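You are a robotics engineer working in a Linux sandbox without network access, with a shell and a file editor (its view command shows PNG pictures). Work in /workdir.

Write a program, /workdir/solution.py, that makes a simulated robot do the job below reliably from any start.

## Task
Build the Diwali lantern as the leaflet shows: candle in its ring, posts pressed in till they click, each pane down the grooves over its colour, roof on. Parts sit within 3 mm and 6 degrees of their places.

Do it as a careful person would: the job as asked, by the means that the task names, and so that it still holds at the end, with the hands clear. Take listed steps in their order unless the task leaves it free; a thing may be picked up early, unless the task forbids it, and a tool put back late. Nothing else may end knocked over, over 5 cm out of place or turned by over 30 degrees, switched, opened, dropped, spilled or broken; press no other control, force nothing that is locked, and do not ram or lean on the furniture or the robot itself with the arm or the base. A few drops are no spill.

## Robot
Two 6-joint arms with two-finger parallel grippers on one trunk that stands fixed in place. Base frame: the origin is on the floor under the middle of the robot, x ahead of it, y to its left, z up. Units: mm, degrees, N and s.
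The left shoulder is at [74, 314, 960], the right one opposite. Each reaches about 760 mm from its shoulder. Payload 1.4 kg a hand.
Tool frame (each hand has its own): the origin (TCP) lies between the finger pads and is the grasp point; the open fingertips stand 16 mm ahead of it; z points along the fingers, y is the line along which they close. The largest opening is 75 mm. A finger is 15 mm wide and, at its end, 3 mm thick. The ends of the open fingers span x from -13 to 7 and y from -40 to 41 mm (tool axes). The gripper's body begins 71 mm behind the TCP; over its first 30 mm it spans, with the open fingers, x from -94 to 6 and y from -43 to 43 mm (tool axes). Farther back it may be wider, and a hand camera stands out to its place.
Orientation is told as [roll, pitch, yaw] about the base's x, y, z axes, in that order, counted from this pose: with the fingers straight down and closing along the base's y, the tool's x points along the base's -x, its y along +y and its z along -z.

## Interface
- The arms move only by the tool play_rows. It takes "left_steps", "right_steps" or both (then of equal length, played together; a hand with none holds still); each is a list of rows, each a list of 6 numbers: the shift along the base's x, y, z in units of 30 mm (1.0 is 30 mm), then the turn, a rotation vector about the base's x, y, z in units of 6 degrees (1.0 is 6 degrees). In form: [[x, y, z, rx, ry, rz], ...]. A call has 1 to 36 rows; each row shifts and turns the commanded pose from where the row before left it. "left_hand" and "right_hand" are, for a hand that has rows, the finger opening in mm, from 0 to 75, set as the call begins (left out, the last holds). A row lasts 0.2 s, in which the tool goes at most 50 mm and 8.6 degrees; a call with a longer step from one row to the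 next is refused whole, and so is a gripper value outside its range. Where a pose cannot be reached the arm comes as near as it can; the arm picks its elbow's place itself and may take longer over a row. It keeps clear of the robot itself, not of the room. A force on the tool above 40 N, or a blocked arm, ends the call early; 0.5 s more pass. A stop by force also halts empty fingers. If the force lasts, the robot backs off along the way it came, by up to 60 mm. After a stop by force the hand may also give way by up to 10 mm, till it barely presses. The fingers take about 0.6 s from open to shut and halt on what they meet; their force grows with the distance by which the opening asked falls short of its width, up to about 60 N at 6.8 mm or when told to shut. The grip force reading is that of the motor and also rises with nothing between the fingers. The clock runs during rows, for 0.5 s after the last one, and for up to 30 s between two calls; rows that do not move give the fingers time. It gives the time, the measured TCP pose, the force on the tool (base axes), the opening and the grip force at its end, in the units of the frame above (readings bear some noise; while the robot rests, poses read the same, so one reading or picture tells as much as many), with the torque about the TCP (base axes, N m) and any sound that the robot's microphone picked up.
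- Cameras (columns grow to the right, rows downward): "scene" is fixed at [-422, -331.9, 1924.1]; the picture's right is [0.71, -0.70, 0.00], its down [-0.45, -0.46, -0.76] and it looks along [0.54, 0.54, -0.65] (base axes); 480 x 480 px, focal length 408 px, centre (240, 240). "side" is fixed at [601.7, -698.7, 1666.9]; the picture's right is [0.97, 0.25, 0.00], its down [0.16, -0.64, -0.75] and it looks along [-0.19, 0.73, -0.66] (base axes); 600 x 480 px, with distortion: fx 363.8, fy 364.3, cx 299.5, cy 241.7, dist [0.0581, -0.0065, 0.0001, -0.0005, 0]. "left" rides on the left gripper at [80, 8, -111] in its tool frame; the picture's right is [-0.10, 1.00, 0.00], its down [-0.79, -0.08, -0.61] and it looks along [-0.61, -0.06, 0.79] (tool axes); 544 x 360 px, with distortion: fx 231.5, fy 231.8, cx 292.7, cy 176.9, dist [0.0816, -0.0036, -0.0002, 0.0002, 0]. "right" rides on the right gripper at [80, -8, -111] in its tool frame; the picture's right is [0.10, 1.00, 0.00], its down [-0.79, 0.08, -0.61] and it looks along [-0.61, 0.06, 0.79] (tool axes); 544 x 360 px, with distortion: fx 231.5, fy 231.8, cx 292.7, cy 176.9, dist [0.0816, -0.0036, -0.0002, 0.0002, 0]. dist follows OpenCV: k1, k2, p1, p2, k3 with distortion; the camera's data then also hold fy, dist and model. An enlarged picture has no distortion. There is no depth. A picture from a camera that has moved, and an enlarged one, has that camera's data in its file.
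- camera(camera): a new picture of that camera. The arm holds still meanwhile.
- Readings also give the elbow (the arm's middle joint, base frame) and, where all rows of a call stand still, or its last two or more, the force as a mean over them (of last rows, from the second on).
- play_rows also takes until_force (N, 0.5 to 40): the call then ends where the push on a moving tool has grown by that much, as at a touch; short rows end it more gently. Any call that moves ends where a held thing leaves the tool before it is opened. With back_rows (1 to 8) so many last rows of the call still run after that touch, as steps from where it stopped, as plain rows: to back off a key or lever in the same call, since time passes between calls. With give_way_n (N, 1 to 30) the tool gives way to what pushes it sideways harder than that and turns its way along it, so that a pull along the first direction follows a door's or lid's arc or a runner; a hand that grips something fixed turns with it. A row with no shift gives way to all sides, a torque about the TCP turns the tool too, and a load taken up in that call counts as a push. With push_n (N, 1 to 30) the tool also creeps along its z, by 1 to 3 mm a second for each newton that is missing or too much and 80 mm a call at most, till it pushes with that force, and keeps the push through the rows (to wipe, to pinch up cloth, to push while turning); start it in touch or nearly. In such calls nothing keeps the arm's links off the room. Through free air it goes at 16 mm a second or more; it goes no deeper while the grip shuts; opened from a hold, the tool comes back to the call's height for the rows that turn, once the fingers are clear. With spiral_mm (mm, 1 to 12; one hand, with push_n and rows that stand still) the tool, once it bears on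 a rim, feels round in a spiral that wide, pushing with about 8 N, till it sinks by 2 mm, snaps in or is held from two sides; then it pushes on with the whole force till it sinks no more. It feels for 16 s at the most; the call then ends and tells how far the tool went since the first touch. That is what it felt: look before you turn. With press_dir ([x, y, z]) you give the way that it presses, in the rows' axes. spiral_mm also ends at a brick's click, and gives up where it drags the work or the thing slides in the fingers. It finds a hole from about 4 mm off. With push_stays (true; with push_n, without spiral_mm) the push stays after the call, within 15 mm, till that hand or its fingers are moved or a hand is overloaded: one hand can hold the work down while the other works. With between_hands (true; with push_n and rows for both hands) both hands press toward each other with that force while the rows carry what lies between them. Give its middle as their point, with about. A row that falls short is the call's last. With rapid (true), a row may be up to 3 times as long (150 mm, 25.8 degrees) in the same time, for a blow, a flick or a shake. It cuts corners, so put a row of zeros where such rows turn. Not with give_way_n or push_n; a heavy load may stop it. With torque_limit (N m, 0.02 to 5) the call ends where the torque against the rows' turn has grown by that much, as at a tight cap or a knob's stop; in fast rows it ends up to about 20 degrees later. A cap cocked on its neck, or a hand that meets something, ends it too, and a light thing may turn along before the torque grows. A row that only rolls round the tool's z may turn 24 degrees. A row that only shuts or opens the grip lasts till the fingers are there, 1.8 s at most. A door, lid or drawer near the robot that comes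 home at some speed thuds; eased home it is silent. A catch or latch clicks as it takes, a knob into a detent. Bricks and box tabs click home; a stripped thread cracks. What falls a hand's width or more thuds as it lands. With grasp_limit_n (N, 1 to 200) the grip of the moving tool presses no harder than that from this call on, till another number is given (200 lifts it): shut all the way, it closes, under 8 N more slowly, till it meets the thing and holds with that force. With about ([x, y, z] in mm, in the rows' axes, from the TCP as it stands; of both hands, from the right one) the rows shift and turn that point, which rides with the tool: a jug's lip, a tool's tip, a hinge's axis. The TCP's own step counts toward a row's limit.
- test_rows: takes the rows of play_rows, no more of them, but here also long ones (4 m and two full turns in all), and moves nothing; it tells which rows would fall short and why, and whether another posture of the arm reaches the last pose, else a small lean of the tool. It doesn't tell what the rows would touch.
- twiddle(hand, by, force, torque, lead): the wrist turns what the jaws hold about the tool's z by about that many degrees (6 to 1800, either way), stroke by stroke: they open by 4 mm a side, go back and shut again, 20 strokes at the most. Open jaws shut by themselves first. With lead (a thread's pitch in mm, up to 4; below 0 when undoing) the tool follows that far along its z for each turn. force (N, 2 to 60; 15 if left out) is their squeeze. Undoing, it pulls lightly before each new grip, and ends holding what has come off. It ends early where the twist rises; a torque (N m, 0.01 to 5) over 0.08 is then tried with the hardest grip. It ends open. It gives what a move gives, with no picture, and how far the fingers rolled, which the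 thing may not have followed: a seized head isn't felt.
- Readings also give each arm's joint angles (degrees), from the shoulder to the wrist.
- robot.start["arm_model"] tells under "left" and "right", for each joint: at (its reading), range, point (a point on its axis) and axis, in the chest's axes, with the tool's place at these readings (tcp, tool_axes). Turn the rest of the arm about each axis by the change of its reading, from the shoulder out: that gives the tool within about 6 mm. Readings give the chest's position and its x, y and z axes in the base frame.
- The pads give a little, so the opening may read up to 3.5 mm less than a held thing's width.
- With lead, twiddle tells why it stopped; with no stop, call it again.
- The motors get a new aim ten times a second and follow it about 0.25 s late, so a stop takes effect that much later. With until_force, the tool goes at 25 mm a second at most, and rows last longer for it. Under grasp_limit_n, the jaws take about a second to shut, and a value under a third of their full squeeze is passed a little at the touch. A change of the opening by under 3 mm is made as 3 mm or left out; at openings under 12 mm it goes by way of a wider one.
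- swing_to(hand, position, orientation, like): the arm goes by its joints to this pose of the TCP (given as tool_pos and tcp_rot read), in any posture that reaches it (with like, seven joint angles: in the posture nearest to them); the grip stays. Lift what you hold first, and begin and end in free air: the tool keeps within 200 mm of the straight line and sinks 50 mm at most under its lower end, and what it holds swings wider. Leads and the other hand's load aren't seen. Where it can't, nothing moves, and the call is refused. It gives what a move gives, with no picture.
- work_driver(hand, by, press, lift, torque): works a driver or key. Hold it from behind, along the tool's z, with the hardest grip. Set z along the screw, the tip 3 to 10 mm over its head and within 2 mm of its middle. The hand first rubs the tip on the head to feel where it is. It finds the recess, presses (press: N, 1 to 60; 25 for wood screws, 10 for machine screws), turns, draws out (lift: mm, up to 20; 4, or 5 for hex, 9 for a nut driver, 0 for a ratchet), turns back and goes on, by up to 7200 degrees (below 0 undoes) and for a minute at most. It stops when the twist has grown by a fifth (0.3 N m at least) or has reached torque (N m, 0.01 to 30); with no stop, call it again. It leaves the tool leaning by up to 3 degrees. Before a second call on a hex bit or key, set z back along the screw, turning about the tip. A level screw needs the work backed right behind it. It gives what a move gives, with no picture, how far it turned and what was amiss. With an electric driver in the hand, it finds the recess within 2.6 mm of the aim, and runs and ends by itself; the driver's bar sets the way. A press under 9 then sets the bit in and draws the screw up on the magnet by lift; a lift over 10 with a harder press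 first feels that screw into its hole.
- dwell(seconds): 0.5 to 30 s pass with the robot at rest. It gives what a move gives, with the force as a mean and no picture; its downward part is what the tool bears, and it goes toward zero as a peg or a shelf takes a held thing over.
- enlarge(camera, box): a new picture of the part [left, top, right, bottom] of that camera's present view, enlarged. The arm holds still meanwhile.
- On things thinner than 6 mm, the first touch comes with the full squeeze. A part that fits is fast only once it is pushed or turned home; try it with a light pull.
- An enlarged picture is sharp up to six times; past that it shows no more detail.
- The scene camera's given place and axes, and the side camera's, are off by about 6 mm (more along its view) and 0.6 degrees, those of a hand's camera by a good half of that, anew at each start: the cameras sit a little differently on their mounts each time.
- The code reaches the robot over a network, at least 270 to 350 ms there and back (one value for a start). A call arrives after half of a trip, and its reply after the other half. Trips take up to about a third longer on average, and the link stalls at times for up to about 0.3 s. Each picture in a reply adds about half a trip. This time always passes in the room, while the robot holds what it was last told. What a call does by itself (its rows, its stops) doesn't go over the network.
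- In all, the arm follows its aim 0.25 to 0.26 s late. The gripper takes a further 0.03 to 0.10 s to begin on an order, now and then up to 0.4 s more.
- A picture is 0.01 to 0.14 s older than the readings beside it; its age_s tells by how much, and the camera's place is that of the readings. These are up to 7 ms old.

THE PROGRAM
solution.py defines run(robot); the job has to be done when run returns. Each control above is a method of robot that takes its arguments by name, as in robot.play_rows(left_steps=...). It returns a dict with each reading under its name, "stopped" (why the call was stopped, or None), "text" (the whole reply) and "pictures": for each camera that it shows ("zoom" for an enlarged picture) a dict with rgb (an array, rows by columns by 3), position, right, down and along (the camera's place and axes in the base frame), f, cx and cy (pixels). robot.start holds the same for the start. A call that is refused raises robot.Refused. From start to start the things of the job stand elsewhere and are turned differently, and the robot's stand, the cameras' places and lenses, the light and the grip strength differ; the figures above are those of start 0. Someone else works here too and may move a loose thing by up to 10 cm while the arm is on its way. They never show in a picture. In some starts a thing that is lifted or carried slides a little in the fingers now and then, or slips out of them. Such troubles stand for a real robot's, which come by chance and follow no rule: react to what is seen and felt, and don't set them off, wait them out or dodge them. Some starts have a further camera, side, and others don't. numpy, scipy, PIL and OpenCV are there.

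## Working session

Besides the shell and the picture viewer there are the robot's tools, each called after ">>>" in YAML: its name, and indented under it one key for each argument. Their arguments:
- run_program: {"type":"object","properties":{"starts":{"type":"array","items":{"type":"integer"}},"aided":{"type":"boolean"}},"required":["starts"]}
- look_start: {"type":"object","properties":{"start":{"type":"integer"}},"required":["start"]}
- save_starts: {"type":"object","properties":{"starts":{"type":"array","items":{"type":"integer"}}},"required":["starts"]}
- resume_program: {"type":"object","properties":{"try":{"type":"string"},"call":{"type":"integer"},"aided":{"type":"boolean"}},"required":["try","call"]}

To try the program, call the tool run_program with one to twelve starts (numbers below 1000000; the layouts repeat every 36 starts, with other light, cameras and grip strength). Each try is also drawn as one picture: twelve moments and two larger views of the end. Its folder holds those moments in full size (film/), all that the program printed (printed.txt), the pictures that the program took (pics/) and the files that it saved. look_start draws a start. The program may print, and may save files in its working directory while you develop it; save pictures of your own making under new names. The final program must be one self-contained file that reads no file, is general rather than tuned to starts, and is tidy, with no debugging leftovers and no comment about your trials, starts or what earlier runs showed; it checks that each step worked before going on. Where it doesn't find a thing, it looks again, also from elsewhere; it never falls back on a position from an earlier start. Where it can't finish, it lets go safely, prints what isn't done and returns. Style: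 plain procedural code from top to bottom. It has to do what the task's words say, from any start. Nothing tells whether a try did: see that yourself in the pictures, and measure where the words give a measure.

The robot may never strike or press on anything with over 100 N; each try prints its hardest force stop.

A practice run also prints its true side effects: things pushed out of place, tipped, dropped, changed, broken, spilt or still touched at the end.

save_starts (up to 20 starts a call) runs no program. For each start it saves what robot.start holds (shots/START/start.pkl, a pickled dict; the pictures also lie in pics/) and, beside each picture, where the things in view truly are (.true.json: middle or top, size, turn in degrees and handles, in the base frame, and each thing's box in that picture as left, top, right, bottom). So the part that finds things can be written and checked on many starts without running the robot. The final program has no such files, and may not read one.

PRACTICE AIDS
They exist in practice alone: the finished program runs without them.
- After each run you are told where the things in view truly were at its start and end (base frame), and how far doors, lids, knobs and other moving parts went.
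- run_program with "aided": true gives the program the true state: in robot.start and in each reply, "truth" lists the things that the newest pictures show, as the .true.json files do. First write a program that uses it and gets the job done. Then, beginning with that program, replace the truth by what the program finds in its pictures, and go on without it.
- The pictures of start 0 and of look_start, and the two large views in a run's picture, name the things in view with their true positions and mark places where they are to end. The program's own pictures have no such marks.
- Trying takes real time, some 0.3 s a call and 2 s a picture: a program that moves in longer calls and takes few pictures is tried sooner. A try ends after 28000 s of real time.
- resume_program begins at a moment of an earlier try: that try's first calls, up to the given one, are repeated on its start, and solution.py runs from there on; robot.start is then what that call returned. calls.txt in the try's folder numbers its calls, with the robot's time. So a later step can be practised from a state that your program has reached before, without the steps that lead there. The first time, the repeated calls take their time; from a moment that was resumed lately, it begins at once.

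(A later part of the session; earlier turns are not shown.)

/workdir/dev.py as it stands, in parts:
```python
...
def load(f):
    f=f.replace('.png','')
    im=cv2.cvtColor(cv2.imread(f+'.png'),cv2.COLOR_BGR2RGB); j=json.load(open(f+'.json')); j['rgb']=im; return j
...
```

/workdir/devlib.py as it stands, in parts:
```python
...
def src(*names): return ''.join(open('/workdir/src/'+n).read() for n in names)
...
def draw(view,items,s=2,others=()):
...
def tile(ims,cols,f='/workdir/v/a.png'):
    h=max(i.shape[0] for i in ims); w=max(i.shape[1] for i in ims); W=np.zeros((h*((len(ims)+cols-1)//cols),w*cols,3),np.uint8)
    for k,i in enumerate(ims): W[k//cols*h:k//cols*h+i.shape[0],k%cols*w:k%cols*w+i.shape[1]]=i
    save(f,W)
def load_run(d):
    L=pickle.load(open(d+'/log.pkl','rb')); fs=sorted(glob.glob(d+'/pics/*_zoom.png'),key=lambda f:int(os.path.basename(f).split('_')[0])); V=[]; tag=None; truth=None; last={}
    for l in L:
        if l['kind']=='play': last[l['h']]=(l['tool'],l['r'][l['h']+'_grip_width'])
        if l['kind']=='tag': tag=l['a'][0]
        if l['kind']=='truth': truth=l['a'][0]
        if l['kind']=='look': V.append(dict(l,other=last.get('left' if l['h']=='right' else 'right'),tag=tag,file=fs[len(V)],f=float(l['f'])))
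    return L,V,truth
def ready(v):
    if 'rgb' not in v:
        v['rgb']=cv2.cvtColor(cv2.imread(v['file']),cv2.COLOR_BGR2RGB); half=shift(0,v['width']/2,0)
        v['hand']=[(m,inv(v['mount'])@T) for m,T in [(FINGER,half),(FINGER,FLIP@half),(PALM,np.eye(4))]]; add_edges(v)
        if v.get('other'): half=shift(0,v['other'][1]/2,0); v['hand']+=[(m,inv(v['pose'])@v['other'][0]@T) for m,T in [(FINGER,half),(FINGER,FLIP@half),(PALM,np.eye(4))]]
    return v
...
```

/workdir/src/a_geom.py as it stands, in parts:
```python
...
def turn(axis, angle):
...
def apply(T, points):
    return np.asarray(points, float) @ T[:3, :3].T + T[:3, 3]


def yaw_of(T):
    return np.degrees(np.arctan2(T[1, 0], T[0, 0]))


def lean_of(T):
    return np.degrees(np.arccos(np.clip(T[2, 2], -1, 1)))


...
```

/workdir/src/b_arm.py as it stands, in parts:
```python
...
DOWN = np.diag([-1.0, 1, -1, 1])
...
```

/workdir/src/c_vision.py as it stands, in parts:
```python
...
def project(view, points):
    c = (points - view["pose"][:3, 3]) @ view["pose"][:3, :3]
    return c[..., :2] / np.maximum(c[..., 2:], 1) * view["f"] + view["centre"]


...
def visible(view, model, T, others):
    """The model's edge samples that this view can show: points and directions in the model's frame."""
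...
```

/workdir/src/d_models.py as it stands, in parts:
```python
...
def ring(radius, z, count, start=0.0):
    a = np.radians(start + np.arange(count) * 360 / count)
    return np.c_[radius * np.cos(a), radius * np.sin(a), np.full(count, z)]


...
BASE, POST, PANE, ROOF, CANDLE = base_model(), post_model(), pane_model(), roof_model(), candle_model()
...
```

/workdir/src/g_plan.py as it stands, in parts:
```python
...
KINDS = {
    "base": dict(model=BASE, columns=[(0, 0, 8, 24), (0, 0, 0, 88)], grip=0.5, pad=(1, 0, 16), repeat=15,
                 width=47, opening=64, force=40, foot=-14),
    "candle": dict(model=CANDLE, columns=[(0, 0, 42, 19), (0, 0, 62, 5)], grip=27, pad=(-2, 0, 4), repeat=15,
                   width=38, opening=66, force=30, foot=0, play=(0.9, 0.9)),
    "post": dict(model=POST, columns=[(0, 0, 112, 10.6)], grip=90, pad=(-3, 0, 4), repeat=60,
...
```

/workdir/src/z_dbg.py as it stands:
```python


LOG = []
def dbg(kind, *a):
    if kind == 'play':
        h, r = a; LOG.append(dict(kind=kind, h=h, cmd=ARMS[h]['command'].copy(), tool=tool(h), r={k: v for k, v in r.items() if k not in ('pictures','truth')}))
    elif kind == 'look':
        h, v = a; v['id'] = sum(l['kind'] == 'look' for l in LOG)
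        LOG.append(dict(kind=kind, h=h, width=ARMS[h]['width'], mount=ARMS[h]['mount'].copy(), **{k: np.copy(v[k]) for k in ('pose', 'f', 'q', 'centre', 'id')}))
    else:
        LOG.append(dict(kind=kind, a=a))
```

>>> run_program:
  starts: [27,29,25,13,15,4,8,31]
  aided: true

```text
start 27: the program ran to its end; ended at 774 s after 461 calls; force stops 0; side effects: none; picture: runs/021_start27/film.png
truly, at the start (base frame, mm): lantern base middle [309.0, -75.0, 764.0], turned 17.0 degrees; battery candle middle [271.0, 189.0, 784.0], turned -1.0 degrees; pink lantern pane middle [248.0, -286.0, 807.0], turned -90.0 degrees; yellow lantern pane middle [346.0, -286.0, 807.0], turned -90.0 degrees; green lantern pane middle [396.0, -286.0, 807.0], turned -90.0 degrees; pink lantern pane middle [446.0, -286.0, 807.0], turned -90.0 degrees; yellow lantern pane middle [496.0, -286.0, 807.0], turned -90.0 degrees; green lantern pane middle [296.0, -286.0, 807.0], turned -90.0 degrees; lantern roof middle [251.0, -474.0, 789.0], turned 54.0 degrees; lantern post middle [301.0, 49.0, 818.0], turned -90.0 degrees; lantern post middle [371.0, 49.0, 818.0], turned -90.0 degrees; lantern post middle [441.0, 49.0, 818.0], turned -90.0 degrees; lantern post middle [301.0, 109.0, 818.0], turned -90.0 degrees; lantern post middle [371.0, 109.0, 818.0], turned -90.0 degrees; lantern post middle [441.0, 109.0, 818.0], turned -90.0 degrees; teacloth middle [395.0, 383.0, 768.0], its own corners [[362.0, 368.0, 745.0], [431.0, 312.0, 746.0], [475.0, 452.0, 746.0], [305.0, 435.0, 746.0]], 29% lying open
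truly, at the end (base frame, mm): lantern base middle [327.0, -78.0, 764.0], turned 36.0 degrees; battery candle middle [327.0, -79.0, 798.0], turned -85.0 degrees; pink lantern pane middle [333.0, -139.0, 821.0], turned 6.0 degrees; yellow lantern pane middle [271.0, -55.0, 821.0], turned -114.0 degrees; green lantern pane middle [376.0, -43.0, 821.0], turned -54.0 degrees; pink lantern pane middle [320.0, -18.0, 821.0], turned 6.0 degrees; yellow lantern pane middle [382.0, -103.0, 821.0], turned -113.0 degrees; green lantern pane middle [278.0, -114.0, 821.0], turned -54.0 degrees; lantern roof middle [327.0, -78.0, 907.0], turned -144.0 degrees; lantern post middle [299.0, -143.0, 818.0], turned -144.0 degrees; lantern post middle [257.0, -86.0, 818.0], turned -144.0 degrees; lantern post middle [285.0, -22.0, 818.0], turned -144.0 degrees; lantern post middle [368.0, -135.0, 818.0], turned -144.0 degrees; lantern post middle [396.0, -71.0, 818.0], turned -84.0 degrees; lantern post middle [355.0, -14.0, 818.0], turned -84.0 degrees; teacloth middle [395.0, 383.0, 768.0], its own corners [[362.0, 368.0, 745.0], [431.0, 312.0, 746.0], [475.0, 452.0, 746.0], [305.0, 435.0, 746.0]], 29% lying open
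base off [-17.   1.] -2
RETRY candle the candle is not where it was
{'name': 'battery candle', 'centre': [335.0, 186.0, 784.0], 'size': [38.0, 38.0, 62.0], 'yaw': -3.0, 'tilt': 0, 'foot_top_z': [753.0, 815.0]} [261.83108352 194.43980977 753.57769438]
DONE

start 29: the program ran to its end; ended at 751 s after 429 calls; force stops 0; side effects: none; picture: runs/021_start29/film.png
truly, at the start (base frame, mm): lantern base middle [284.0, 68.0, 764.0], turned -56.0 degrees; battery candle middle [267.0, 341.0, 784.0], turned 176.0 degrees; pink lantern pane middle [246.0, -136.0, 807.0], turned -90.0 degrees; yellow lantern pane middle [346.0, -136.0, 807.0], turned -90.0 degrees; green lantern pane middle [396.0, -136.0, 807.0], turned -90.0 degrees; pink lantern pane middle [446.0, -136.0, 807.0], turned -90.0 degrees; yellow lantern pane middle [496.0, -136.0, 807.0], turned -90.0 degrees; green lantern pane middle [296.0, -136.0, 807.0], turned -90.0 degrees; lantern roof middle [309.0, -330.0, 790.0], turned -138.0 degrees; lantern post middle [301.0, 199.0, 818.0], turned -90.0 degrees; lantern post middle [371.0, 199.0, 818.0], turned -90.0 degrees; lantern post middle [441.0, 199.0, 818.0], turned -90.0 degrees; lantern post middle [301.0, 259.0, 818.0], turned -90.0 degrees; lantern post middle [371.0, 259.0, 818.0], turned -90.0 degrees; lantern post middle [441.0, 259.0, 818.0], turned -90.0 degrees; teacloth middle [395.0, 533.0, 768.0], its own corners [[362.0, 518.0, 745.0], [431.0, 462.0, 746.0], [475.0, 602.0, 746.0], [305.0, 585.0, 746.0]], 29% lying open
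truly, at the end (base frame, mm): lantern base middle [354.0, 1.0, 764.0], turned -71.0 degrees; battery candle middle [355.0, 1.0, 798.0], turned -165.0 degrees; pink lantern pane middle [295.0, 13.0, 821.0], turned -101.0 degrees; yellow lantern pane middle [315.0, -45.0, 821.0], turned -41.0 degrees; green lantern pane middle [335.0, 58.0, 821.0], turned 19.0 degrees; pink lantern pane middle [414.0, -10.0, 821.0], turned -101.0 degrees; yellow lantern pane middle [394.0, 46.0, 821.0], turned -41.0 degrees; green lantern pane middle [374.0, -56.0, 821.0], turned 19.0 degrees; lantern roof middle [354.0, 2.0, 907.0], turned -11.0 degrees; lantern post middle [341.0, -68.0, 818.0], turned 169.0 degrees; lantern post middle [288.0, -22.0, 818.0], turned -131.0 degrees; lantern post middle [302.0, 47.0, 818.0], turned -131.0 degrees; lantern post middle [407.0, -45.0, 818.0], turned -11.0 degrees; lantern post middle [421.0, 24.0, 818.0], turned -71.0 degrees; lantern post middle [368.0, 70.0, 818.0], turned -71.0 degrees; teacloth middle [395.0, 533.0, 768.0], its own corners [[362.0, 518.0, 745.0], [431.0, 462.0, 746.0], [475.0, 602.0, 746.0], [305.0, 585.0, 746.0]], 29% lying open
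base off [ 9. -8.] 1
DONE

start 25: the program ran to its end; ended at 199 s after 121 calls; force stops 0; side effects: kandil candle is still touched; picture: runs/021_start25/film.png
truly, at the start (base frame, mm): lantern base middle [526.0, 128.0, 764.0], turned 165.0 degrees; battery candle middle [426.0, 408.0, 784.0], turned 4.0 degrees; pink lantern pane middle [396.0, -86.0, 807.0], turned -90.0 degrees; yellow lantern pane middle [496.0, -86.0, 807.0], turned -90.0 degrees; green lantern pane middle [546.0, -86.0, 807.0], turned -90.0 degrees; pink lantern pane middle [596.0, -86.0, 807.0], turned -90.0 degrees; yellow lantern pane middle [646.0, -86.0, 807.0], turned -90.0 degrees; green lantern pane middle [446.0, -86.0, 807.0], turned -90.0 degrees; lantern roof middle [469.0, -260.0, 790.0], turned -153.0 degrees; lantern post middle [451.0, 249.0, 818.0], turned -90.0 degrees; lantern post middle [521.0, 249.0, 818.0], turned -90.0 degrees; lantern post middle [591.0, 249.0, 818.0], turned -90.0 degrees; lantern post middle [451.0, 309.0, 818.0], turned -90.0 degrees; lantern post middle [521.0, 309.0, 818.0], turned -90.0 degrees; lantern post middle [591.0, 309.0, 818.0], turned -90.0 degrees; teacloth middle [545.0, 583.0, 768.0], its own corners [[512.0, 568.0, 745.0], [581.0, 512.0, 746.0], [625.0, 652.0, 746.0], [455.0, 635.0, 746.0]], 29% lying open
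truly, at the end (base frame, mm): lantern base middle [441.0, 44.0, 764.0], turned 165.0 degrees; battery candle middle [442.0, 44.0, 818.0], turned -42.0 degrees; pink lantern pane middle [396.0, -86.0, 807.0], turned -90.0 degrees; yellow lantern pane middle [496.0, -86.0, 807.0], turned -90.0 degrees; green lantern pane middle [546.0, -86.0, 807.0], turned -90.0 degrees; pink lantern pane middle [596.0, -86.0, 807.0], turned -90.0 degrees; yellow lantern pane middle [646.0, -86.0, 807.0], turned -90.0 degrees; green lantern pane middle [446.0, -86.0, 807.0], turned -90.0 degrees; lantern roof middle [469.0, -260.0, 790.0], turned -153.0 degrees; lantern post middle [451.0, 249.0, 818.0], turned -90.0 degrees; lantern post middle [521.0, 249.0, 818.0], turned -90.0 degrees; lantern post middle [591.0, 249.0, 818.0], turned -90.0 degrees; lantern post middle [451.0, 309.0, 818.0], turned -90.0 degrees; lantern post middle [521.0, 309.0, 818.0], turned -90.0 degrees; lantern post middle [591.0, 309.0, 818.0], turned -90.0 degrees; cream parts board middle [521.0, 79.0, 759.0], turned -90.0 degrees
base off [6. 1.] 2
RETRY candle the candle would not go in
TROUBLE the candle would not go in

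start 13: the program ran to its end; ended at 739 s after 433 calls; force stops 0; side effects: none; picture: runs/021_start13/film.png
truly, at the start (base frame, mm): lantern base middle [469.0, -84.0, 764.0], turned -50.0 degrees; battery candle middle [485.0, 244.0, 784.0], turned -42.0 degrees; pink lantern pane middle [396.0, -286.0, 807.0], turned -90.0 degrees; yellow lantern pane middle [496.0, -286.0, 807.0], turned -90.0 degrees; green lantern pane middle [546.0, -286.0, 807.0], turned -90.0 degrees; pink lantern pane middle [596.0, -286.0, 807.0], turned -90.0 degrees; yellow lantern pane middle [646.0, -286.0, 807.0], turned -90.0 degrees; green lantern pane middle [446.0, -286.0, 807.0], turned -90.0 degrees; lantern roof middle [576.0, -467.0, 790.0], turned -95.0 degrees; lantern post middle [451.0, 49.0, 818.0], turned -90.0 degrees; lantern post middle [521.0, 49.0, 818.0], turned -90.0 degrees; lantern post middle [591.0, 49.0, 818.0], turned -90.0 degrees; lantern post middle [451.0, 109.0, 818.0], turned -90.0 degrees; lantern post middle [521.0, 109.0, 818.0], turned -90.0 degrees; lantern post middle [591.0, 109.0, 818.0], turned -90.0 degrees; teacloth middle [545.0, 383.0, 768.0], its own corners [[512.0, 368.0, 745.0], [581.0, 312.0, 746.0], [625.0, 452.0, 746.0], [455.0, 435.0, 746.0]], 29% lying open
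truly, at the end (base frame, mm): lantern base middle [450.0, -80.0, 764.0], turned -30.0 degrees; battery candle middle [451.0, -81.0, 798.0], turned -88.0 degrees; pink lantern pane middle [397.0, -110.0, 821.0], turned -60.0 degrees; yellow lantern pane middle [450.0, -141.0, 821.0], turned 0.0 degrees; green lantern pane middle [503.0, -110.0, 821.0], turned -120.0 degrees; pink lantern pane middle [503.0, -50.0, 821.0], turned -60.0 degrees; yellow lantern pane middle [451.0, -20.0, 821.0], turned 0.0 degrees; green lantern pane middle [398.0, -49.0, 821.0], turned -120.0 degrees; lantern roof middle [450.0, -80.0, 907.0], turned -31.0 degrees; lantern post middle [520.0, -81.0, 818.0], turned -91.0 degrees; lantern post middle [486.0, -20.0, 818.0], turned -91.0 degrees; lantern post middle [416.0, -20.0, 818.0], turned -91.0 degrees; lantern post middle [485.0, -141.0, 818.0], turned -91.0 degrees; lantern post middle [415.0, -141.0, 818.0], turned -91.0 degrees; lantern post middle [380.0, -80.0, 818.0], turned -91.0 degrees; teacloth middle [545.0, 383.0, 768.0], its own corners [[512.0, 368.0, 745.0], [581.0, 312.0, 746.0], [625.0, 452.0, 746.0], [455.0, 435.0, 746.0]], 29% lying open
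base off [10.  0.] 0
DONE

start 15: the program ran to its end; ended at 206 s after 124 calls; force stops 0; side effects: kandil candle is still touched; picture: runs/021_start15/film.png
truly, at the start (base frame, mm): lantern base middle [488.0, -95.0, 764.0], turned 131.0 degrees; battery candle middle [489.0, 218.0, 784.0], turned 178.0 degrees; pink lantern pane middle [396.0, -286.0, 807.0], turned -90.0 degrees; yellow lantern pane middle [496.0, -286.0, 807.0], turned -90.0 degrees; green lantern pane middle [546.0, -286.0, 807.0], turned -90.0 degrees; pink lantern pane middle [596.0, -286.0, 807.0], turned -90.0 degrees; yellow lantern pane middle [646.0, -286.0, 807.0], turned -90.0 degrees; green lantern pane middle [446.0, -286.0, 807.0], turned -90.0 degrees; lantern roof middle [485.0, -492.0, 790.0], turned 73.0 degrees; lantern post middle [451.0, 49.0, 818.0], turned -90.0 degrees; lantern post middle [521.0, 49.0, 818.0], turned -90.0 degrees; lantern post middle [591.0, 49.0, 818.0], turned -90.0 degrees; lantern post middle [451.0, 109.0, 818.0], turned -90.0 degrees; lantern post middle [521.0, 109.0, 818.0], turned -90.0 degrees; lantern post middle [591.0, 109.0, 818.0], turned -90.0 degrees; teacloth middle [545.0, 383.0, 768.0], its own corners [[512.0, 368.0, 745.0], [581.0, 312.0, 746.0], [625.0, 452.0, 746.0], [455.0, 435.0, 746.0]], 29% lying open
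truly, at the end (base frame, mm): lantern base middle [454.0, -81.0, 764.0], turned 149.0 degrees; battery candle middle [454.0, -80.0, 814.0], turned 146.0 degrees; pink lantern pane middle [396.0, -286.0, 807.0], turned -90.0 degrees; yellow lantern pane middle [496.0, -286.0, 807.0], turned -90.0 degrees; green lantern pane middle [546.0, -286.0, 807.0], turned -90.0 degrees; pink lantern pane middle [596.0, -286.0, 807.0], turned -90.0 degrees; yellow lantern pane middle [646.0, -286.0, 807.0], turned -90.0 degrees; green lantern pane middle [446.0, -286.0, 807.0], turned -90.0 degrees; lantern roof middle [485.0, -492.0, 790.0], turned 73.0 degrees; lantern post middle [451.0, 49.0, 818.0], turned -90.0 degrees; lantern post middle [521.0, 49.0, 818.0], turned -90.0 degrees; lantern post middle [591.0, 49.0, 818.0], turned -90.0 degrees; lantern post middle [451.0, 109.0, 818.0], turned -90.0 degrees; lantern post middle [521.0, 109.0, 818.0], turned -90.0 degrees; lantern post middle [591.0, 109.0, 818.0], turned -90.0 degrees; cream parts board middle [521.0, -121.0, 759.0], turned -90.0 degrees
base off [17.  0.] 0
RETRY candle the candle would not go in
TROUBLE the candle would not go in

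start 4: the program ran to its end; ended at 765 s after 425 calls; force stops 0; side effects: none; picture: runs/021_start4/film.png
truly, at the start (base frame, mm): lantern base middle [491.0, 10.0, 764.0], turned 180.0 degrees; battery candle middle [387.0, 391.0, 784.0], turned -118.0 degrees; pink lantern pane middle [346.0, -136.0, 807.0], turned -90.0 degrees; yellow lantern pane middle [446.0, -136.0, 807.0], turned -90.0 degrees; green lantern pane middle [496.0, -136.0, 807.0], turned -90.0 degrees; pink lantern pane middle [546.0, -136.0, 807.0], turned -90.0 degrees; yellow lantern pane middle [596.0, -136.0, 807.0], turned -90.0 degrees; green lantern pane middle [396.0, -136.0, 807.0], turned -90.0 degrees; lantern roof middle [455.0, -289.0, 790.0], turned -79.0 degrees; lantern post middle [401.0, 199.0, 818.0], turned -90.0 degrees; lantern post middle [471.0, 199.0, 818.0], turned -90.0 degrees; lantern post middle [541.0, 199.0, 818.0], turned -90.0 degrees; lantern post middle [401.0, 259.0, 818.0], turned -90.0 degrees; lantern post middle [471.0, 259.0, 818.0], turned -90.0 degrees; lantern post middle [541.0, 259.0, 818.0], turned -90.0 degrees; teacloth middle [495.0, 533.0, 768.0], its own corners [[462.0, 518.0, 745.0], [531.0, 462.0, 746.0], [575.0, 602.0, 746.0], [405.0, 585.0, 746.0]], 29% lying open
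truly, at the end (base frame, mm): lantern base middle [383.0, 11.0, 764.0], turned 168.0 degrees; battery candle middle [384.0, 10.0, 798.0], turned -176.0 degrees; pink lantern pane middle [343.0, -34.0, 821.0], turned -42.0 degrees; yellow lantern pane middle [401.0, -47.0, 821.0], turned 18.0 degrees; green lantern pane middle [442.0, -2.0, 821.0], turned -102.0 degrees; pink lantern pane middle [424.0, 56.0, 821.0], turned -42.0 degrees; yellow lantern pane middle [364.0, 69.0, 821.0], turned 18.0 degrees; green lantern pane middle [324.0, 23.0, 821.0], turned -102.0 degrees; lantern roof middle [383.0, 11.0, 907.0], turned -13.0 degrees; lantern post middle [450.0, 32.0, 818.0], turned -72.0 degrees; lantern post middle [398.0, 79.0, 818.0], turned -72.0 degrees; lantern post middle [331.0, 58.0, 818.0], turned -73.0 degrees; lantern post middle [435.0, -37.0, 818.0], turned -73.0 degrees; lantern post middle [368.0, -58.0, 818.0], turned -133.0 degrees; lantern post middle [316.0, -11.0, 818.0], turned -132.0 degrees; teacloth middle [495.0, 533.0, 768.0], its own corners [[462.0, 518.0, 745.0], [531.0, 462.0, 746.0], [575.0, 602.0, 746.0], [405.0, 585.0, 746.0]], 29% lying open
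base off [ 3. -3.] 2
DONE

start 8: the program ran to its end; ended at 774 s after 458 calls; force stops 0; side effects: none; picture: runs/021_start8/film.png
truly, at the start (base frame, mm): lantern base middle [491.0, 90.0, 764.0], turned -94.0 degrees; battery candle middle [476.0, 338.0, 784.0], turned -105.0 degrees; pink lantern pane middle [394.0, -147.0, 807.0], turned -90.0 degrees; yellow lantern pane middle [494.0, -147.0, 807.0], turned -90.0 degrees; green lantern pane middle [544.0, -147.0, 807.0], turned -90.0 degrees; pink lantern pane middle [594.0, -147.0, 807.0], turned -90.0 degrees; yellow lantern pane middle [644.0, -147.0, 807.0], turned -90.0 degrees; green lantern pane middle [444.0, -147.0, 807.0], turned -90.0 degrees; lantern roof middle [434.0, -329.0, 790.0], turned 70.0 degrees; lantern post middle [449.0, 188.0, 818.0], turned -90.0 degrees; lantern post middle [519.0, 188.0, 818.0], turned -90.0 degrees; lantern post middle [589.0, 188.0, 818.0], turned -90.0 degrees; lantern post middle [449.0, 248.0, 818.0], turned -90.0 degrees; lantern post middle [519.0, 248.0, 818.0], turned -90.0 degrees; lantern post middle [589.0, 248.0, 818.0], turned -90.0 degrees; teacloth middle [545.0, 533.0, 768.0], its own corners [[512.0, 518.0, 745.0], [581.0, 462.0, 746.0], [625.0, 602.0, 746.0], [455.0, 585.0, 746.0]], 29% lying open
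truly, at the end (base frame, mm): lantern base middle [444.0, 26.0, 764.0], turned -80.0 degrees; battery candle middle [444.0, 27.0, 798.0], turned -142.0 degrees; pink lantern pane middle [387.0, 48.0, 821.0], turned -110.0 degrees; yellow lantern pane middle [398.0, -13.0, 821.0], turned -50.0 degrees; green lantern pane middle [433.0, 86.0, 821.0], turned 10.0 degrees; pink lantern pane middle [501.0, 6.0, 821.0], turned -110.0 degrees; yellow lantern pane middle [490.0, 66.0, 821.0], turned -50.0 degrees; green lantern pane middle [455.0, -33.0, 821.0], turned 10.0 degrees; lantern roof middle [445.0, 27.0, 907.0], turned 100.0 degrees; lantern post middle [513.0, 38.0, 818.0], turned -80.0 degrees; lantern post middle [468.0, 92.0, 818.0], turned -80.0 degrees; lantern post middle [399.0, 80.0, 818.0], turned -81.0 degrees; lantern post middle [489.0, -27.0, 818.0], turned -80.0 degrees; lantern post middle [420.0, -39.0, 818.0], turned -80.0 degrees; lantern post middle [375.0, 15.0, 818.0], turned -80.0 degrees; teacloth middle [545.0, 533.0, 768.0], its own corners [[512.0, 518.0, 745.0], [581.0, 462.0, 746.0], [625.0, 602.0, 746.0], [455.0, 585.0, 746.0]], 29% lying open
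base off [10. 22.] 1
DONE

start 31: the program ran to its end; ended at 684 s after 393 calls; force stops 0; side effects: kandil roof is still touched; picture: runs/021_start31/film.png
truly, at the start (base frame, mm): lantern base middle [441.0, -64.0, 764.0], turned -153.0 degrees; battery candle middle [386.0, 266.0, 784.0], turned -151.0 degrees; pink lantern pane middle [346.0, -236.0, 807.0], turned -90.0 degrees; yellow lantern pane middle [446.0, -236.0, 807.0], turned -90.0 degrees; green lantern pane middle [496.0, -236.0, 807.0], turned -90.0 degrees; pink lantern pane middle [546.0, -236.0, 807.0], turned -90.0 degrees; yellow lantern pane middle [596.0, -236.0, 807.0], turned -90.0 degrees; green lantern pane middle [396.0, -236.0, 807.0], turned -90.0 degrees; lantern roof middle [372.0, -441.0, 790.0], turned 25.0 degrees; lantern post middle [401.0, 99.0, 818.0], turned -90.0 degrees; lantern post middle [471.0, 99.0, 818.0], turned -90.0 degrees; lantern post middle [541.0, 99.0, 818.0], turned -90.0 degrees; lantern post middle [401.0, 159.0, 818.0], turned -90.0 degrees; lantern post middle [471.0, 159.0, 818.0], turned -90.0 degrees; lantern post middle [541.0, 159.0, 818.0], turned -90.0 degrees; teacloth middle [495.0, 433.0, 768.0], its own corners [[462.0, 418.0, 745.0], [531.0, 362.0, 746.0], [575.0, 502.0, 746.0], [405.0, 485.0, 746.0]], 29% lying open
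truly, at the end (base frame, mm): lantern base middle [417.0, -39.0, 764.0], turned -145.0 degrees; battery candle middle [418.0, -39.0, 798.0], turned 169.0 degrees; pink lantern pane middle [422.0, -99.0, 821.0], turned 5.0 degrees; yellow lantern pane middle [362.0, -12.0, 821.0], turned -115.0 degrees; green lantern pane middle [467.0, -3.0, 821.0], turned -55.0 degrees; pink lantern pane middle [412.0, 21.0, 821.0], turned 5.0 degrees; yellow lantern pane middle [472.0, -65.0, 821.0], turned -115.0 degrees; green lantern pane middle [367.0, -73.0, 821.0], turned -55.0 degrees; lantern roof middle [368.0, -442.0, 933.0], turned 26.0 degrees; lantern post middle [487.0, -33.0, 818.0], turned -85.0 degrees; lantern post middle [447.0, 25.0, 818.0], turned -86.0 degrees; lantern post middle [377.0, 19.0, 818.0], turned -86.0 degrees; lantern post middle [457.0, -96.0, 818.0], turned -86.0 degrees; lantern post middle [387.0, -102.0, 818.0], turned -86.0 degrees; lantern post middle [348.0, -44.0, 818.0], turned -86.0 degrees; cream parts board middle [471.0, -71.0, 759.0], turned -90.0 degrees
base off [24. -7.] -3
RETRY roof the roof is not seen in the fingers
TROUBLE the roof is not seen in the fingers
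```

```bash
cd /workdir; python show.py 021_start25 plan,standing,carried,fused,entry,measure,held 0 130 | cut -c1-220
```

```text
56 plan base (np.float64(23.700398110891275), 'left', 5, 240) P(526.2 126.1 764.8 y164.5 l0.0) P(434.4 43.2 764.8 y162.5 l0.0)
58 standing base 26 P(526.2 126.1 764.8 y164.5 l0.0) P(526.2 125.7 766.7 y164.3 l0.3) 0.90
62 carried P(438.3 42.9 767.7 y163.7 l0.0)
66 standing base 27 P(438.3 42.9 767.7 y163.7 l0.0) P(439.9 44.0 767.5 y164.1 l0.5) 0.88
70 plan candle 14.97 20 15 165
72 standing candle 29 P(428.5 406.9 750.8 y-0.5 l0.0) P(428.0 407.2 752.0 y-0.6 l0.4) 0.78
77 held candle 30 P(425.8 407.3 891.2 y-0.6 l0.5) P(424.8 406.9 892.0 y-0.6 l0.5) 0.73
82 held candle 31 P(438.5 45.0 783.9 y-46.1 l0.5) P(438.3 45.1 783.5 y-46.1 l1.2) 0.75
82 measure candle 31 P(438.3 45.1 783.5 y-46.1 l1.2) P(440.8 43.1 767.1 y164.2 l0.2) 0.89 0.89 [-3.1 -0.4 16.5  0.1  1.3 -0.3] [0.4 0.2 0.4 0.3 0.4 1.8]
82 measure candle 32 P(436.0 43.5 781.8 y-46.1 l0.8) P(439.2 42.8 764.4 y164.1 l0.5) 0.89 0.83 [-2.6 -1.8 17.4  0.1  1.2 -0.2] [0.7 1.9 1.8 0.9 0.8 1. ]
82 fused candle [-3.  -0.5 16.3  0.1  1.4 -0.2] [0.1 0.1 0.1 0.3 0.3 0.9]
85 held candle 33 P(439.6 42.4 782.4 y-45.9 l0.4) P(439.6 42.4 782.4 y-45.6 l0.4) 0.73
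85 measure candle 33 P(439.6 42.4 782.4 y-45.6 l0.4) P(440.7 43.0 767.2 y164.2 l0.3) 0.88 0.89 [-0.2 -1.2 15.2 -0.2  0.1  0.2] [0.4 0.2 0.4 0.3 0.4 1.8]
85 measure candle 34 P(437.5 40.7 780.5 y-45.6 l0.6) P(439.3 42.8 764.4 y164.1 l0.5) 0.88 0.82 [ 0.4 -2.6 16.1 -0.4 -0.1  0.2] [0.7 1.9 1.7 0.9 0.8 1. ]
85 fused candle [-0.1 -1.2 15.  -0.2  0.1  0.2] [0.1 0.1 0.1 0.3 0.3 0.9]
88 held candle 35 P(438.7 43.9 782.7 y-46.0 l0.4) P(438.7 43.9 782.7 y-45.8 l0.3) 0.71
88 measure candle 35 P(438.7 43.9 782.7 y-45.8 l0.3) P(440.9 43.0 767.0 y164.3 l0.3) 0.88 0.89 [-2.1 -1.1 15.7 -0.2  0.4 -0. ] [0.4 0.2 0.4 0.3 0.4 1.8]
88 measure candle 36 P(436.4 41.9 781.2 y-45.7 l0.2) P(439.4 42.6 764.4 y164.1 l0.5) 0.88 0.83 [-1.4 -2.6 16.8 -0.3  0.3  0.2] [0.7 2.  1.8 0.9 0.8 1. ]
88 fused candle [-2.  -1.1 15.5 -0.2  0.4  0.1] [0.1 0.1 0.1 0.3 0.3 0.9]
91 held candle 37 P(442.6 42.6 785.4 y-45.9 l0.6) P(442.6 42.6 785.4 y-45.7 l0.6) 0.72
91 measure candle 37 P(442.6 42.6 785.4 y-45.7 l0.6) P(440.9 42.9 767.2 y164.2 l0.3) 0.92 0.91 [ 1.5  1.  18.2  0.2 -0.3  0.1] [0.4 0.2 0.4 0.3 0.4 1.8]
91 measure candle 38 P(440.0 41.2 783.7 y-45.7 l0.8) P(439.0 42.9 764.5 y164.2 l0.5) 0.92 0.84 [ 2.  -0.5 19.2  0.  -0.3  0.2] [0.7 1.9 1.8 0.9 0.8 1. ]
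91 fused candle [ 1.6  0.9 18.1  0.1 -0.3  0.1] [0.1 0.1 0.1 0.3 0.3 0.9]
94 held candle 39 P(441.8 43.4 786.0 y-45.8 l0.5) P(441.8 43.4 786.0 y-45.7 l0.5) 0.74
94 measure candle 39 P(441.8 43.4 786.0 y-45.7 l0.5) P(440.5 42.7 767.2 y164.2 l0.4) 0.92 0.89 [ 0.5  1.4 18.8  0.2 -0.2  0.1] [0.4 0.2 0.4 0.3 0.4 1.8]
94 measure candle 40 P(439.5 41.9 784.4 y-45.7 l0.7) P(439.2 42.8 764.5 y164.1 l0.5) 0.92 0.84 [ 1.1 -0.4 19.9  0.  -0.2  0.2] [0.7 1.9 1.8 0.9 0.8 1. ]
94 fused candle [ 0.6  1.3 18.6  0.2 -0.2  0.2] [0.1 0.1 0.1 0.3 0.3 0.9]
95 entry candle 7.32 [ 1.3  0.3  6.3 -0.1 -0.2  0.2]
99 held candle 41 P(438.9 42.8 784.8 y-45.7 l0.5) P(439.0 42.9 784.8 y-45.5 l0.5) 0.73
99 measure candle 41 P(439.0 42.9 784.8 y-45.5 l0.5) P(440.8 43.2 767.1 y164.2 l0.3) 0.90 0.88 [-1.  -1.6 17.7  0.1  0.8  0.2] [0.4 0.2 0.4 0.3 0.4 1.8]
99 measure candle 42 P(436.7 40.9 783.1 y-45.5 l0.2) P(439.3 42.6 764.5 y164.1 l0.5) 0.90 0.82 [-0.4 -3.1 18.7 -0.1  0.6  0.4] [0.7 1.9 1.7 0.9 0.7 1. ]
99 fused candle [-0.9 -1.7 17.6  0.1  0.8  0.3] [0.1 0.1 0.1 0.3 0.3 0.9]
102 held candle 43 P(440.7 42.9 785.9 y-45.9 l0.4) P(440.7 42.9 785.9 y-45.9 l0.5) 0.75
102 measure candle 43 P(440.7 42.9 785.9 y-45.9 l0.5) P(440.7 43.1 767.2 y164.2 l0.2) 0.88 0.89 [ 0.3 -0.2 18.7  0.1 -0.2 -0.1] [0.4 0.2 0.4 0.3 0.4 1.8]
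102 measure candle 44 P(438.7 41.1 784.0 y-45.8 l0.7) P(439.4 42.6 764.5 y164.1 l0.5) 0.88 0.83 [ 0.7 -1.6 19.5 -0.1 -0.2  0.1] [0.7 2.  1.8 0.9 0.8 1. ]
102 fused candle [ 0.3 -0.3 18.6  0.  -0.2  0.1] [0.1 0.1 0.1 0.3 0.3 0.9]
103 entry candle 9.17 [ 2.6 -1.7  8.2 -0.3 -0.5  0.1]
107 held candle 45 P(441.4 42.7 784.9 y-45.9 l0.0) P(441.4 42.7 784.9 y-45.9 l0.1) 0.73
107 measure candle 45 P(441.4 42.7 784.9 y-45.9 l0.1) P(440.9 43.1 767.2 y164.2 l0.3) 0.88 0.90 [ 0.8  0.1 17.7  0.2  0.2 -0.1] [0.4 0.2 0.4 0.3 0.4 1.8]
107 measure candle 46 P(439.5 40.9 782.9 y-45.8 l0.3) P(439.5 42.5 764.5 y164.1 l0.5) 0.88 0.84 [ 1.2 -1.1 18.4 -0.   0.2  0.1] [0.7 1.9 1.8 0.9 0.8 1. ]
107 fused candle [ 0.9  0.  17.6  0.1  0.2  0. ] [0.1 0.1 0.1 0.3 0.3 0.9]
108 entry candle 7.58 [ 0.9 -0.8  6.6  0.2 -0.1  0.1]
112 held candle 47 P(441.2 42.4 783.9 y-46.0 l0.3) P(441.2 42.4 783.9 y-45.9 l0.3) 0.72
112 measure candle 47 P(441.2 42.4 783.9 y-45.9 l0.3) P(440.9 42.9 767.2 y164.2 l0.3) 0.88 0.89 [ 0.6 -0.2 16.6 -0.1  0.2 -0.1] [0.4 0.2 0.4 0.3 0.4 1.8]
112 measure candle 48 P(438.7 40.6 782.1 y-45.9 l0.4) P(439.3 42.4 764.5 y164.1 l0.5) 0.88 0.83 [ 1.1 -1.6 17.6 -0.3  0.2  0. ] [0.7 1.9 1.7 0.9 0.8 1. ]
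112 fused candle [ 0.7 -0.3 16.5 -0.1  0.2 -0. ] [0.1 0.1 0.1 0.3 0.3 0.9]
113 entry candle 7.82 [ 0.9 -0.8  6.8 -0.   0.1 -0. ]
117 held candle 49 P(441.0 44.0 786.3 y-46.0 l0.2) P(441.0 44.0 786.4 y-45.8 l0.2) 0.76
117 measure candle 49 P(441.0 44.0 786.4 y-45.8 l0.2) P(440.8 43.3 767.2 y164.2 l0.2) 0.86 0.90 [-0.3  0.6 19.1 -0.1  0.2 -0.1] [0.4 0.2 0.4 0.3 0.4 1.8]
117 measure candle 50 P(439.0 42.0 784.3 y-45.8 l0.2) P(439.4 42.4 764.4 y164.1 l0.5) 0.86 0.83 [ 0.2 -0.6 19.9 -0.2  0.3  0.1] [0.7 1.9 1.8 0.9 0.8 1. ]
117 fused candle [-0.2  0.6 19.  -0.1  0.3  0.1] [0.1 0.1 0.1 0.3 0.3 0.9]
118 entry candle 7.45 [ 0.9 -0.5  6.5 -0.1 -0.1  0.2]
```

```bash
cd /workdir && python show.py 021_start31 plan,standing,carried,held 380 500 | cut -c1-220;  python show.py 021_start31 plan,standing,carried,play,land 58 85 | cut -c1-200
```

```text
382 plan roof 14.89 20 300 180
384 standing roof 130 P(386.1 -431.1 753.1 y26.9 l0.0) P(384.3 -433.0 752.4 y26.8 l4.5) 0.66
386 standing roof 131 P(384.3 -433.0 752.4 y26.8 l4.5) P(384.0 -432.7 752.4 y26.8 l4.5) 0.65
391 held roof 132 P(381.0 -431.5 895.9 y26.8 l4.4) P(383.7 -434.9 896.6 y27.0 l3.2) 0.28
391 held roof 132 P(381.0 -431.5 895.9 y26.8 l4.4) P(381.7 -434.8 896.7 y27.2 l2.0) 0.33
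58 standing base 26 P(442.4 -52.0 767.1 y-151.1 l0.0) P(443.0 -52.1 768.7 y-151.1 l0.2) 0.85
59 play right t92 [443.6 -51.6 786. ] F [-0.2 -0.6  1.4] w 64.0 None []
59 land right 23.50 False [ 1.   0.7  0.8  0.1 -0.1  0.1] [-0.   0.1 -0.3  0.1  0.  -0.1] [0. 0. 0. 0. 0. 0.] [1 0 0 0 1 1] [ 31.   56.6 -24.4  54.8  -0.1   3.9] [ 0.   1.8  2.1 -3.9  0.   0. ]
60 play right t94 [442.9 -50.2 786. ] F [-1.5 -1.2  2.1] w 46.8 None []
61 play right t97 [414.9 -24.3 788.4] F [ 6.5 -0.8 -4.1] w 46.8 None []
62 play right t99 [415.  -23.7 787.5] F [ 5.3 -3.1  2.2] w 46.8 None []
62 land right 8 False [21.1 -5.8  0.2  0.2 -3.2 -1.4] [-1.6  0.2 -0.7 -2.2 -1.8 -0.4] [0. 0. 0. 0. 0. 0.] [1 1 1 0 1 1] [ 38.5  51.6 -15.5  50.7   0.3   0. ] [ 0.   0.   0.  -1.3  0.   0. ]
62 carried P(415.3 -24.1 770.3 y-141.2 l0.0)
63 play right t100 [416.7 -23.9 787.4] F [0.2 0.2 2.5] w 46.8 None []
64 play right t102 [418.4 -25.4 787.6] F [ 0.3 -0.6  1.7] w 63.6 None []
65 play right t104 [417.8 -25.9 809.8] F [ 1.6 -0.8 -0.6] w 63.8 None []
66 standing base 27 P(415.3 -24.1 770.3 y-141.2 l0.0) P(417.4 -25.0 769.3 y-143.0 l0.3) 0.87
67 play right t109 [ 289.9 -430.1 1000.7] F [ 1.5 -0.5  1.7] w 63.8 None []
68 play right t112 [360.8 -69.7 963.1] F [-3.8 -2.4 -0.7] w 63.8 None []
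70 play right t116 [ 291.8 -428.7 1000.1] F [ 2.  -1.   0.4] w 63.8 None []
70 plan candle 14.94 20 0 105
71 play left t120 [373.1 276.8 841.8] F [1.6 1.  0.1] w 66.0 None []
72 standing candle 29 P(376.4 276.0 753.1 y1.9 l0.0) P(373.5 279.5 752.8 y1.8 l0.7) 0.74
73 play left t124 [368.6 280.7 782.4] F [ 1.2 -0.8  1.2] w 66.0 None []
73 land left 51 True [-1.7  1.6 -0.4 -0.3  0.2 -0.1] [ 0.5 -0.1  0.2  0.1 -0.5  0.4] [0. 0. 0. 0. 0. 0.] [1 0 0 0 1 1] [-6.2 17.6 43.3  5.3  1.3 -6.4] [  0.    8.3   4.4 -12.7   0.    0. ]
74 play left t127 [368.5 281.1 781.5] F [ 0.4 -0.4  1.3] w 36.4 None []
75 play left t128 [366.  279.7 815.8] F [ 0.2  0.  -1.1] w 36.4 None []
76 play left t130 [367.3 278.6 924.2] F [-1.   0.7 -1.6] w 36.4 None []
78 play right t134 [ 263.9 -198.6  997.3] F [ 0.7 -0.3  0.5] w 74.8 None []
79 play left t137 [413.  -25.9 876.4] F [ 0.1 -0.1  0.8] w 36.4 None []
80 play left t140 [411.3 -21.3 814.1] F [-0.7  1.2 -0.4] w 36.4 None []
80 land left 8 True [-3.5  1.4 -3.   0.8  0.5  0. ] [-0.2  0.3  0.1  0.5  0.3 -0.2] [-0.3  0.1 -0.1 -0.1  0.3 -0.2] [1 1 1 0 1 1] [-44.1  43.5  -9.   31.4  -0.2  -4.9] [ 0.   0.   0.  -1.4  0.   0. ]
83 play left t143 [413.7 -24.5 812.5] F [ 0.4 -0.2  1.5] w 36.4 None []
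83 land left 8 True [ 0.3  0.  -2.8 -0.1 -0.2 -0. ] [ 0.   0.1  0.6 -0.9  0.   0. ] [-0.1  0.1 -0.1 -0.6  0.1 -0.1] [1 1 1 0 1 1] [-44.4  43.5  -8.5  30.6  -0.1  -5. ] [ 0.   0.   0.  -1.4  0.   0. ]
```

```bash
cd /workdir && cat > t50.py <<'E'
import sys,pickle,numpy as np,glob
np.set_printoptions(precision=1,suppress=True,linewidth=200)
exec(open('/workdir/src/a_geom.py').read()); DOWN=np.diag([-1.,1,-1,1])
kind=sys.argv[1]
for r in sys.argv[2:]:
  for d in sorted(glob.glob('runs/'+r+'*')):
    L=pickle.load(open(d+'/log.pkl','rb')); n=0
    for l in L:
        if l['kind']=='play': last=l
        if l['kind']=='measure' and l['a'][0]==kind: M=l['a']
        if l['kind']=='fused' and l['a'][0]==kind: x=l['a'][1]; n+=1; at=last['tool']
        if l['kind']=='entry' and l['a'][0]==kind:
            h=yaw_of(at@DOWN); R=turn('z',-h)[:3,:3]; P=level=turn('z',yaw_of(M[2]))[:3,:3]
            print(d[5:],n,'head %d tilt %d'%(h,lean_of(at@DOWN)),'x',(R@P@x[:3]),'drift',R@(last['tool'][:3,3]-at[:3,3]),'left %.1f'%l['a'][1],'BUMP' if l['a'][1]>4.5 else 'in'); n=0
E
python t50.py candle 021; python t50.py pane 021 | awk '{print $NF}' | sort | uniq -c;  python t50.py post 021 | awk '{print $NF}' | sort | uniq -c; python t50.py roof 021; python t50.py pane 021 | grep BUMP
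```

```text
021_start13 4 head -44 tilt 20 x [ 0.3 -0.1 19.9] drift [ -0.2  -0.2 -18.2] left 2.7 in
021_start15 6 head -45 tilt 25 x [ 0.2 -0.3 18.4] drift [  1.5   0.4 -11.4] left 8.0 BUMP
021_start15 1 head -45 tilt 25 x [-0.6 -0.6 17.6] drift [  1.9   0.4 -11.2] left 7.5 BUMP
021_start15 2 head -45 tilt 25 x [-0.9 -0.1 19.3] drift [  2.3  -0.  -12.8] left 7.5 BUMP
021_start15 1 head -45 tilt 25 x [ 0.   0.5 19.6] drift [  1.6  -0.5 -13. ] left 7.6 BUMP
021_start15 1 head -45 tilt 25 x [-0.4 -0.4 18. ] drift [  2.5   0.1 -11.1] left 7.9 BUMP
021_start25 5 head -31 tilt 20 x [ 0.9  1.1 18.6] drift [  0.3  -0.2 -12.3] left 7.3 BUMP
021_start25 2 head -31 tilt 20 x [ 0.3 -0.3 18.6] drift [  3.    0.2 -10.4] left 9.2 BUMP
021_start25 1 head -31 tilt 20 x [ 0.9 -0.2 17.6] drift [  0.3  -0.  -11. ] left 7.6 BUMP
021_start25 1 head -31 tilt 20 x [ 0.6 -0.4 16.5] drift [ 0.6  0.1 -9.7] left 7.8 BUMP
021_start25 1 head -31 tilt 19 x [-0.   0.6 19. ] drift [  1.   -0.6 -12.6] left 7.4 BUMP
021_start27 3 head -51 tilt 20 x [-0.5 -0.5 17.9] drift [  1.    0.6 -17. ] left 1.9 in
021_start29 3 head 33 tilt 5 x [-0.7 -0.2 18.2] drift [  0.6  -0.2 -16.8] left 2.3 in
021_start31 2 head -37 tilt 20 x [ 0.2  0.  15.7] drift [  0.1  -0.4 -13.7] left 3.0 in
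021_start4 3 head -44 tilt 19 x [ 0.  -0.1 17.4] drift [  2.1  -0.6 -10.2] left 8.3 BUMP
021_start4 3 head -45 tilt 19 x [-0.1 -0.6 17.4] drift [  1.2  -0.3 -11. ] left 7.4 BUMP
021_start4 1 head -45 tilt 19 x [-0.1 -0.9 17.9] drift [  1.2   0.7 -11.2] left 7.7 BUMP
021_start4 1 head -45 tilt 20 x [ 0.7  0.5 19.2] drift [  0.2  -0.7 -15.7] left 4.4 in
021_start8 4 head -35 tilt 20 x [ 0.4  0.7 15.3] drift [ 0.4 -0.5 -9. ] left 7.3 BUMP
021_start8 4 head -36 tilt 20 x [-1.   0.1 17.7] drift [  1.7  -0.1 -13.6] left 5.1 BUMP
021_start8 3 head -36 tilt 20 x [-0.   0.3 17.9] drift [  0.6  -0.2 -15.9] left 3.0 in
     36 in
      1 BUMP
     36 in
021_start13 4 head 29 tilt 19 x [-0.2 -0.4 19.4] drift [ -0.4   0.1 -19.8] left 0.6 in
021_start27 4 head 37 tilt 24 x [-0.1 -0.5 18.8] drift [  0.1   0.2 -20.5] left -0.7 in
021_start29 2 head 47 tilt 9 x [ 0.1 -0.5 18.1] drift [ -0.2   0.3 -18.1] left 1.0 in
021_start4 3 head 43 tilt 20 x [-1.2  0.5 18.2] drift [  0.6  -0.1 -17.3] left 1.9 in
021_start8 3 head 38 tilt 29 x [-0.7 -0.8 18.8] drift [  0.9   0.1 -19.1] left 0.7 in
```

```bash
cd /workdir && cat > t51.py <<'E'
exec(open('devlib.py').read()); exec(src('a_geom.py','b_arm.py','c_vision.py','d_models.py','e_find.py','g_plan.py','z_dbg.py'))
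d=sorted(glob.glob('runs/'+sys.argv[1]+'*'))[-1]; L,V,truth=load_run(d); M={l['a'][1]:l['a'] for l in L if l['kind']=='measure'}; ims=[]
for i in map(int,sys.argv[2:]):
    v=ready(V[i]); m=M[i]; K=KINDS[m[0]]['model']; s=6
    im=draw(v,[(K,m[2])],s); 
    p,dd=visible(v,BASE,m[3],[(K,m[2])])
    for q in project(v,apply(m[3],p)): cv2.circle(im,tuple(((q+.5)*s-.5).round().astype(int).tolist()),1,(255,0,0),-1)
    uv=project(v,np.vstack([apply(m[3],ring(30,0,12)),apply(m[2],ring(22,45,12))]))*s; a=np.maximum(uv.min(0),0).astype(int); b=uv.max(0).astype(int)
    c=im[a[1]:b[1],a[0]:b[0]]; c=(255*(c/255)**.6).astype(np.uint8); k=750/max(c.shape); ims.append(cv2.resize(c,None,fx=k,fy=k,interpolation=cv2.INTER_AREA))
tile(ims,2)
E
python t51.py 021_start25 43 44
```

```text
(no output)
```

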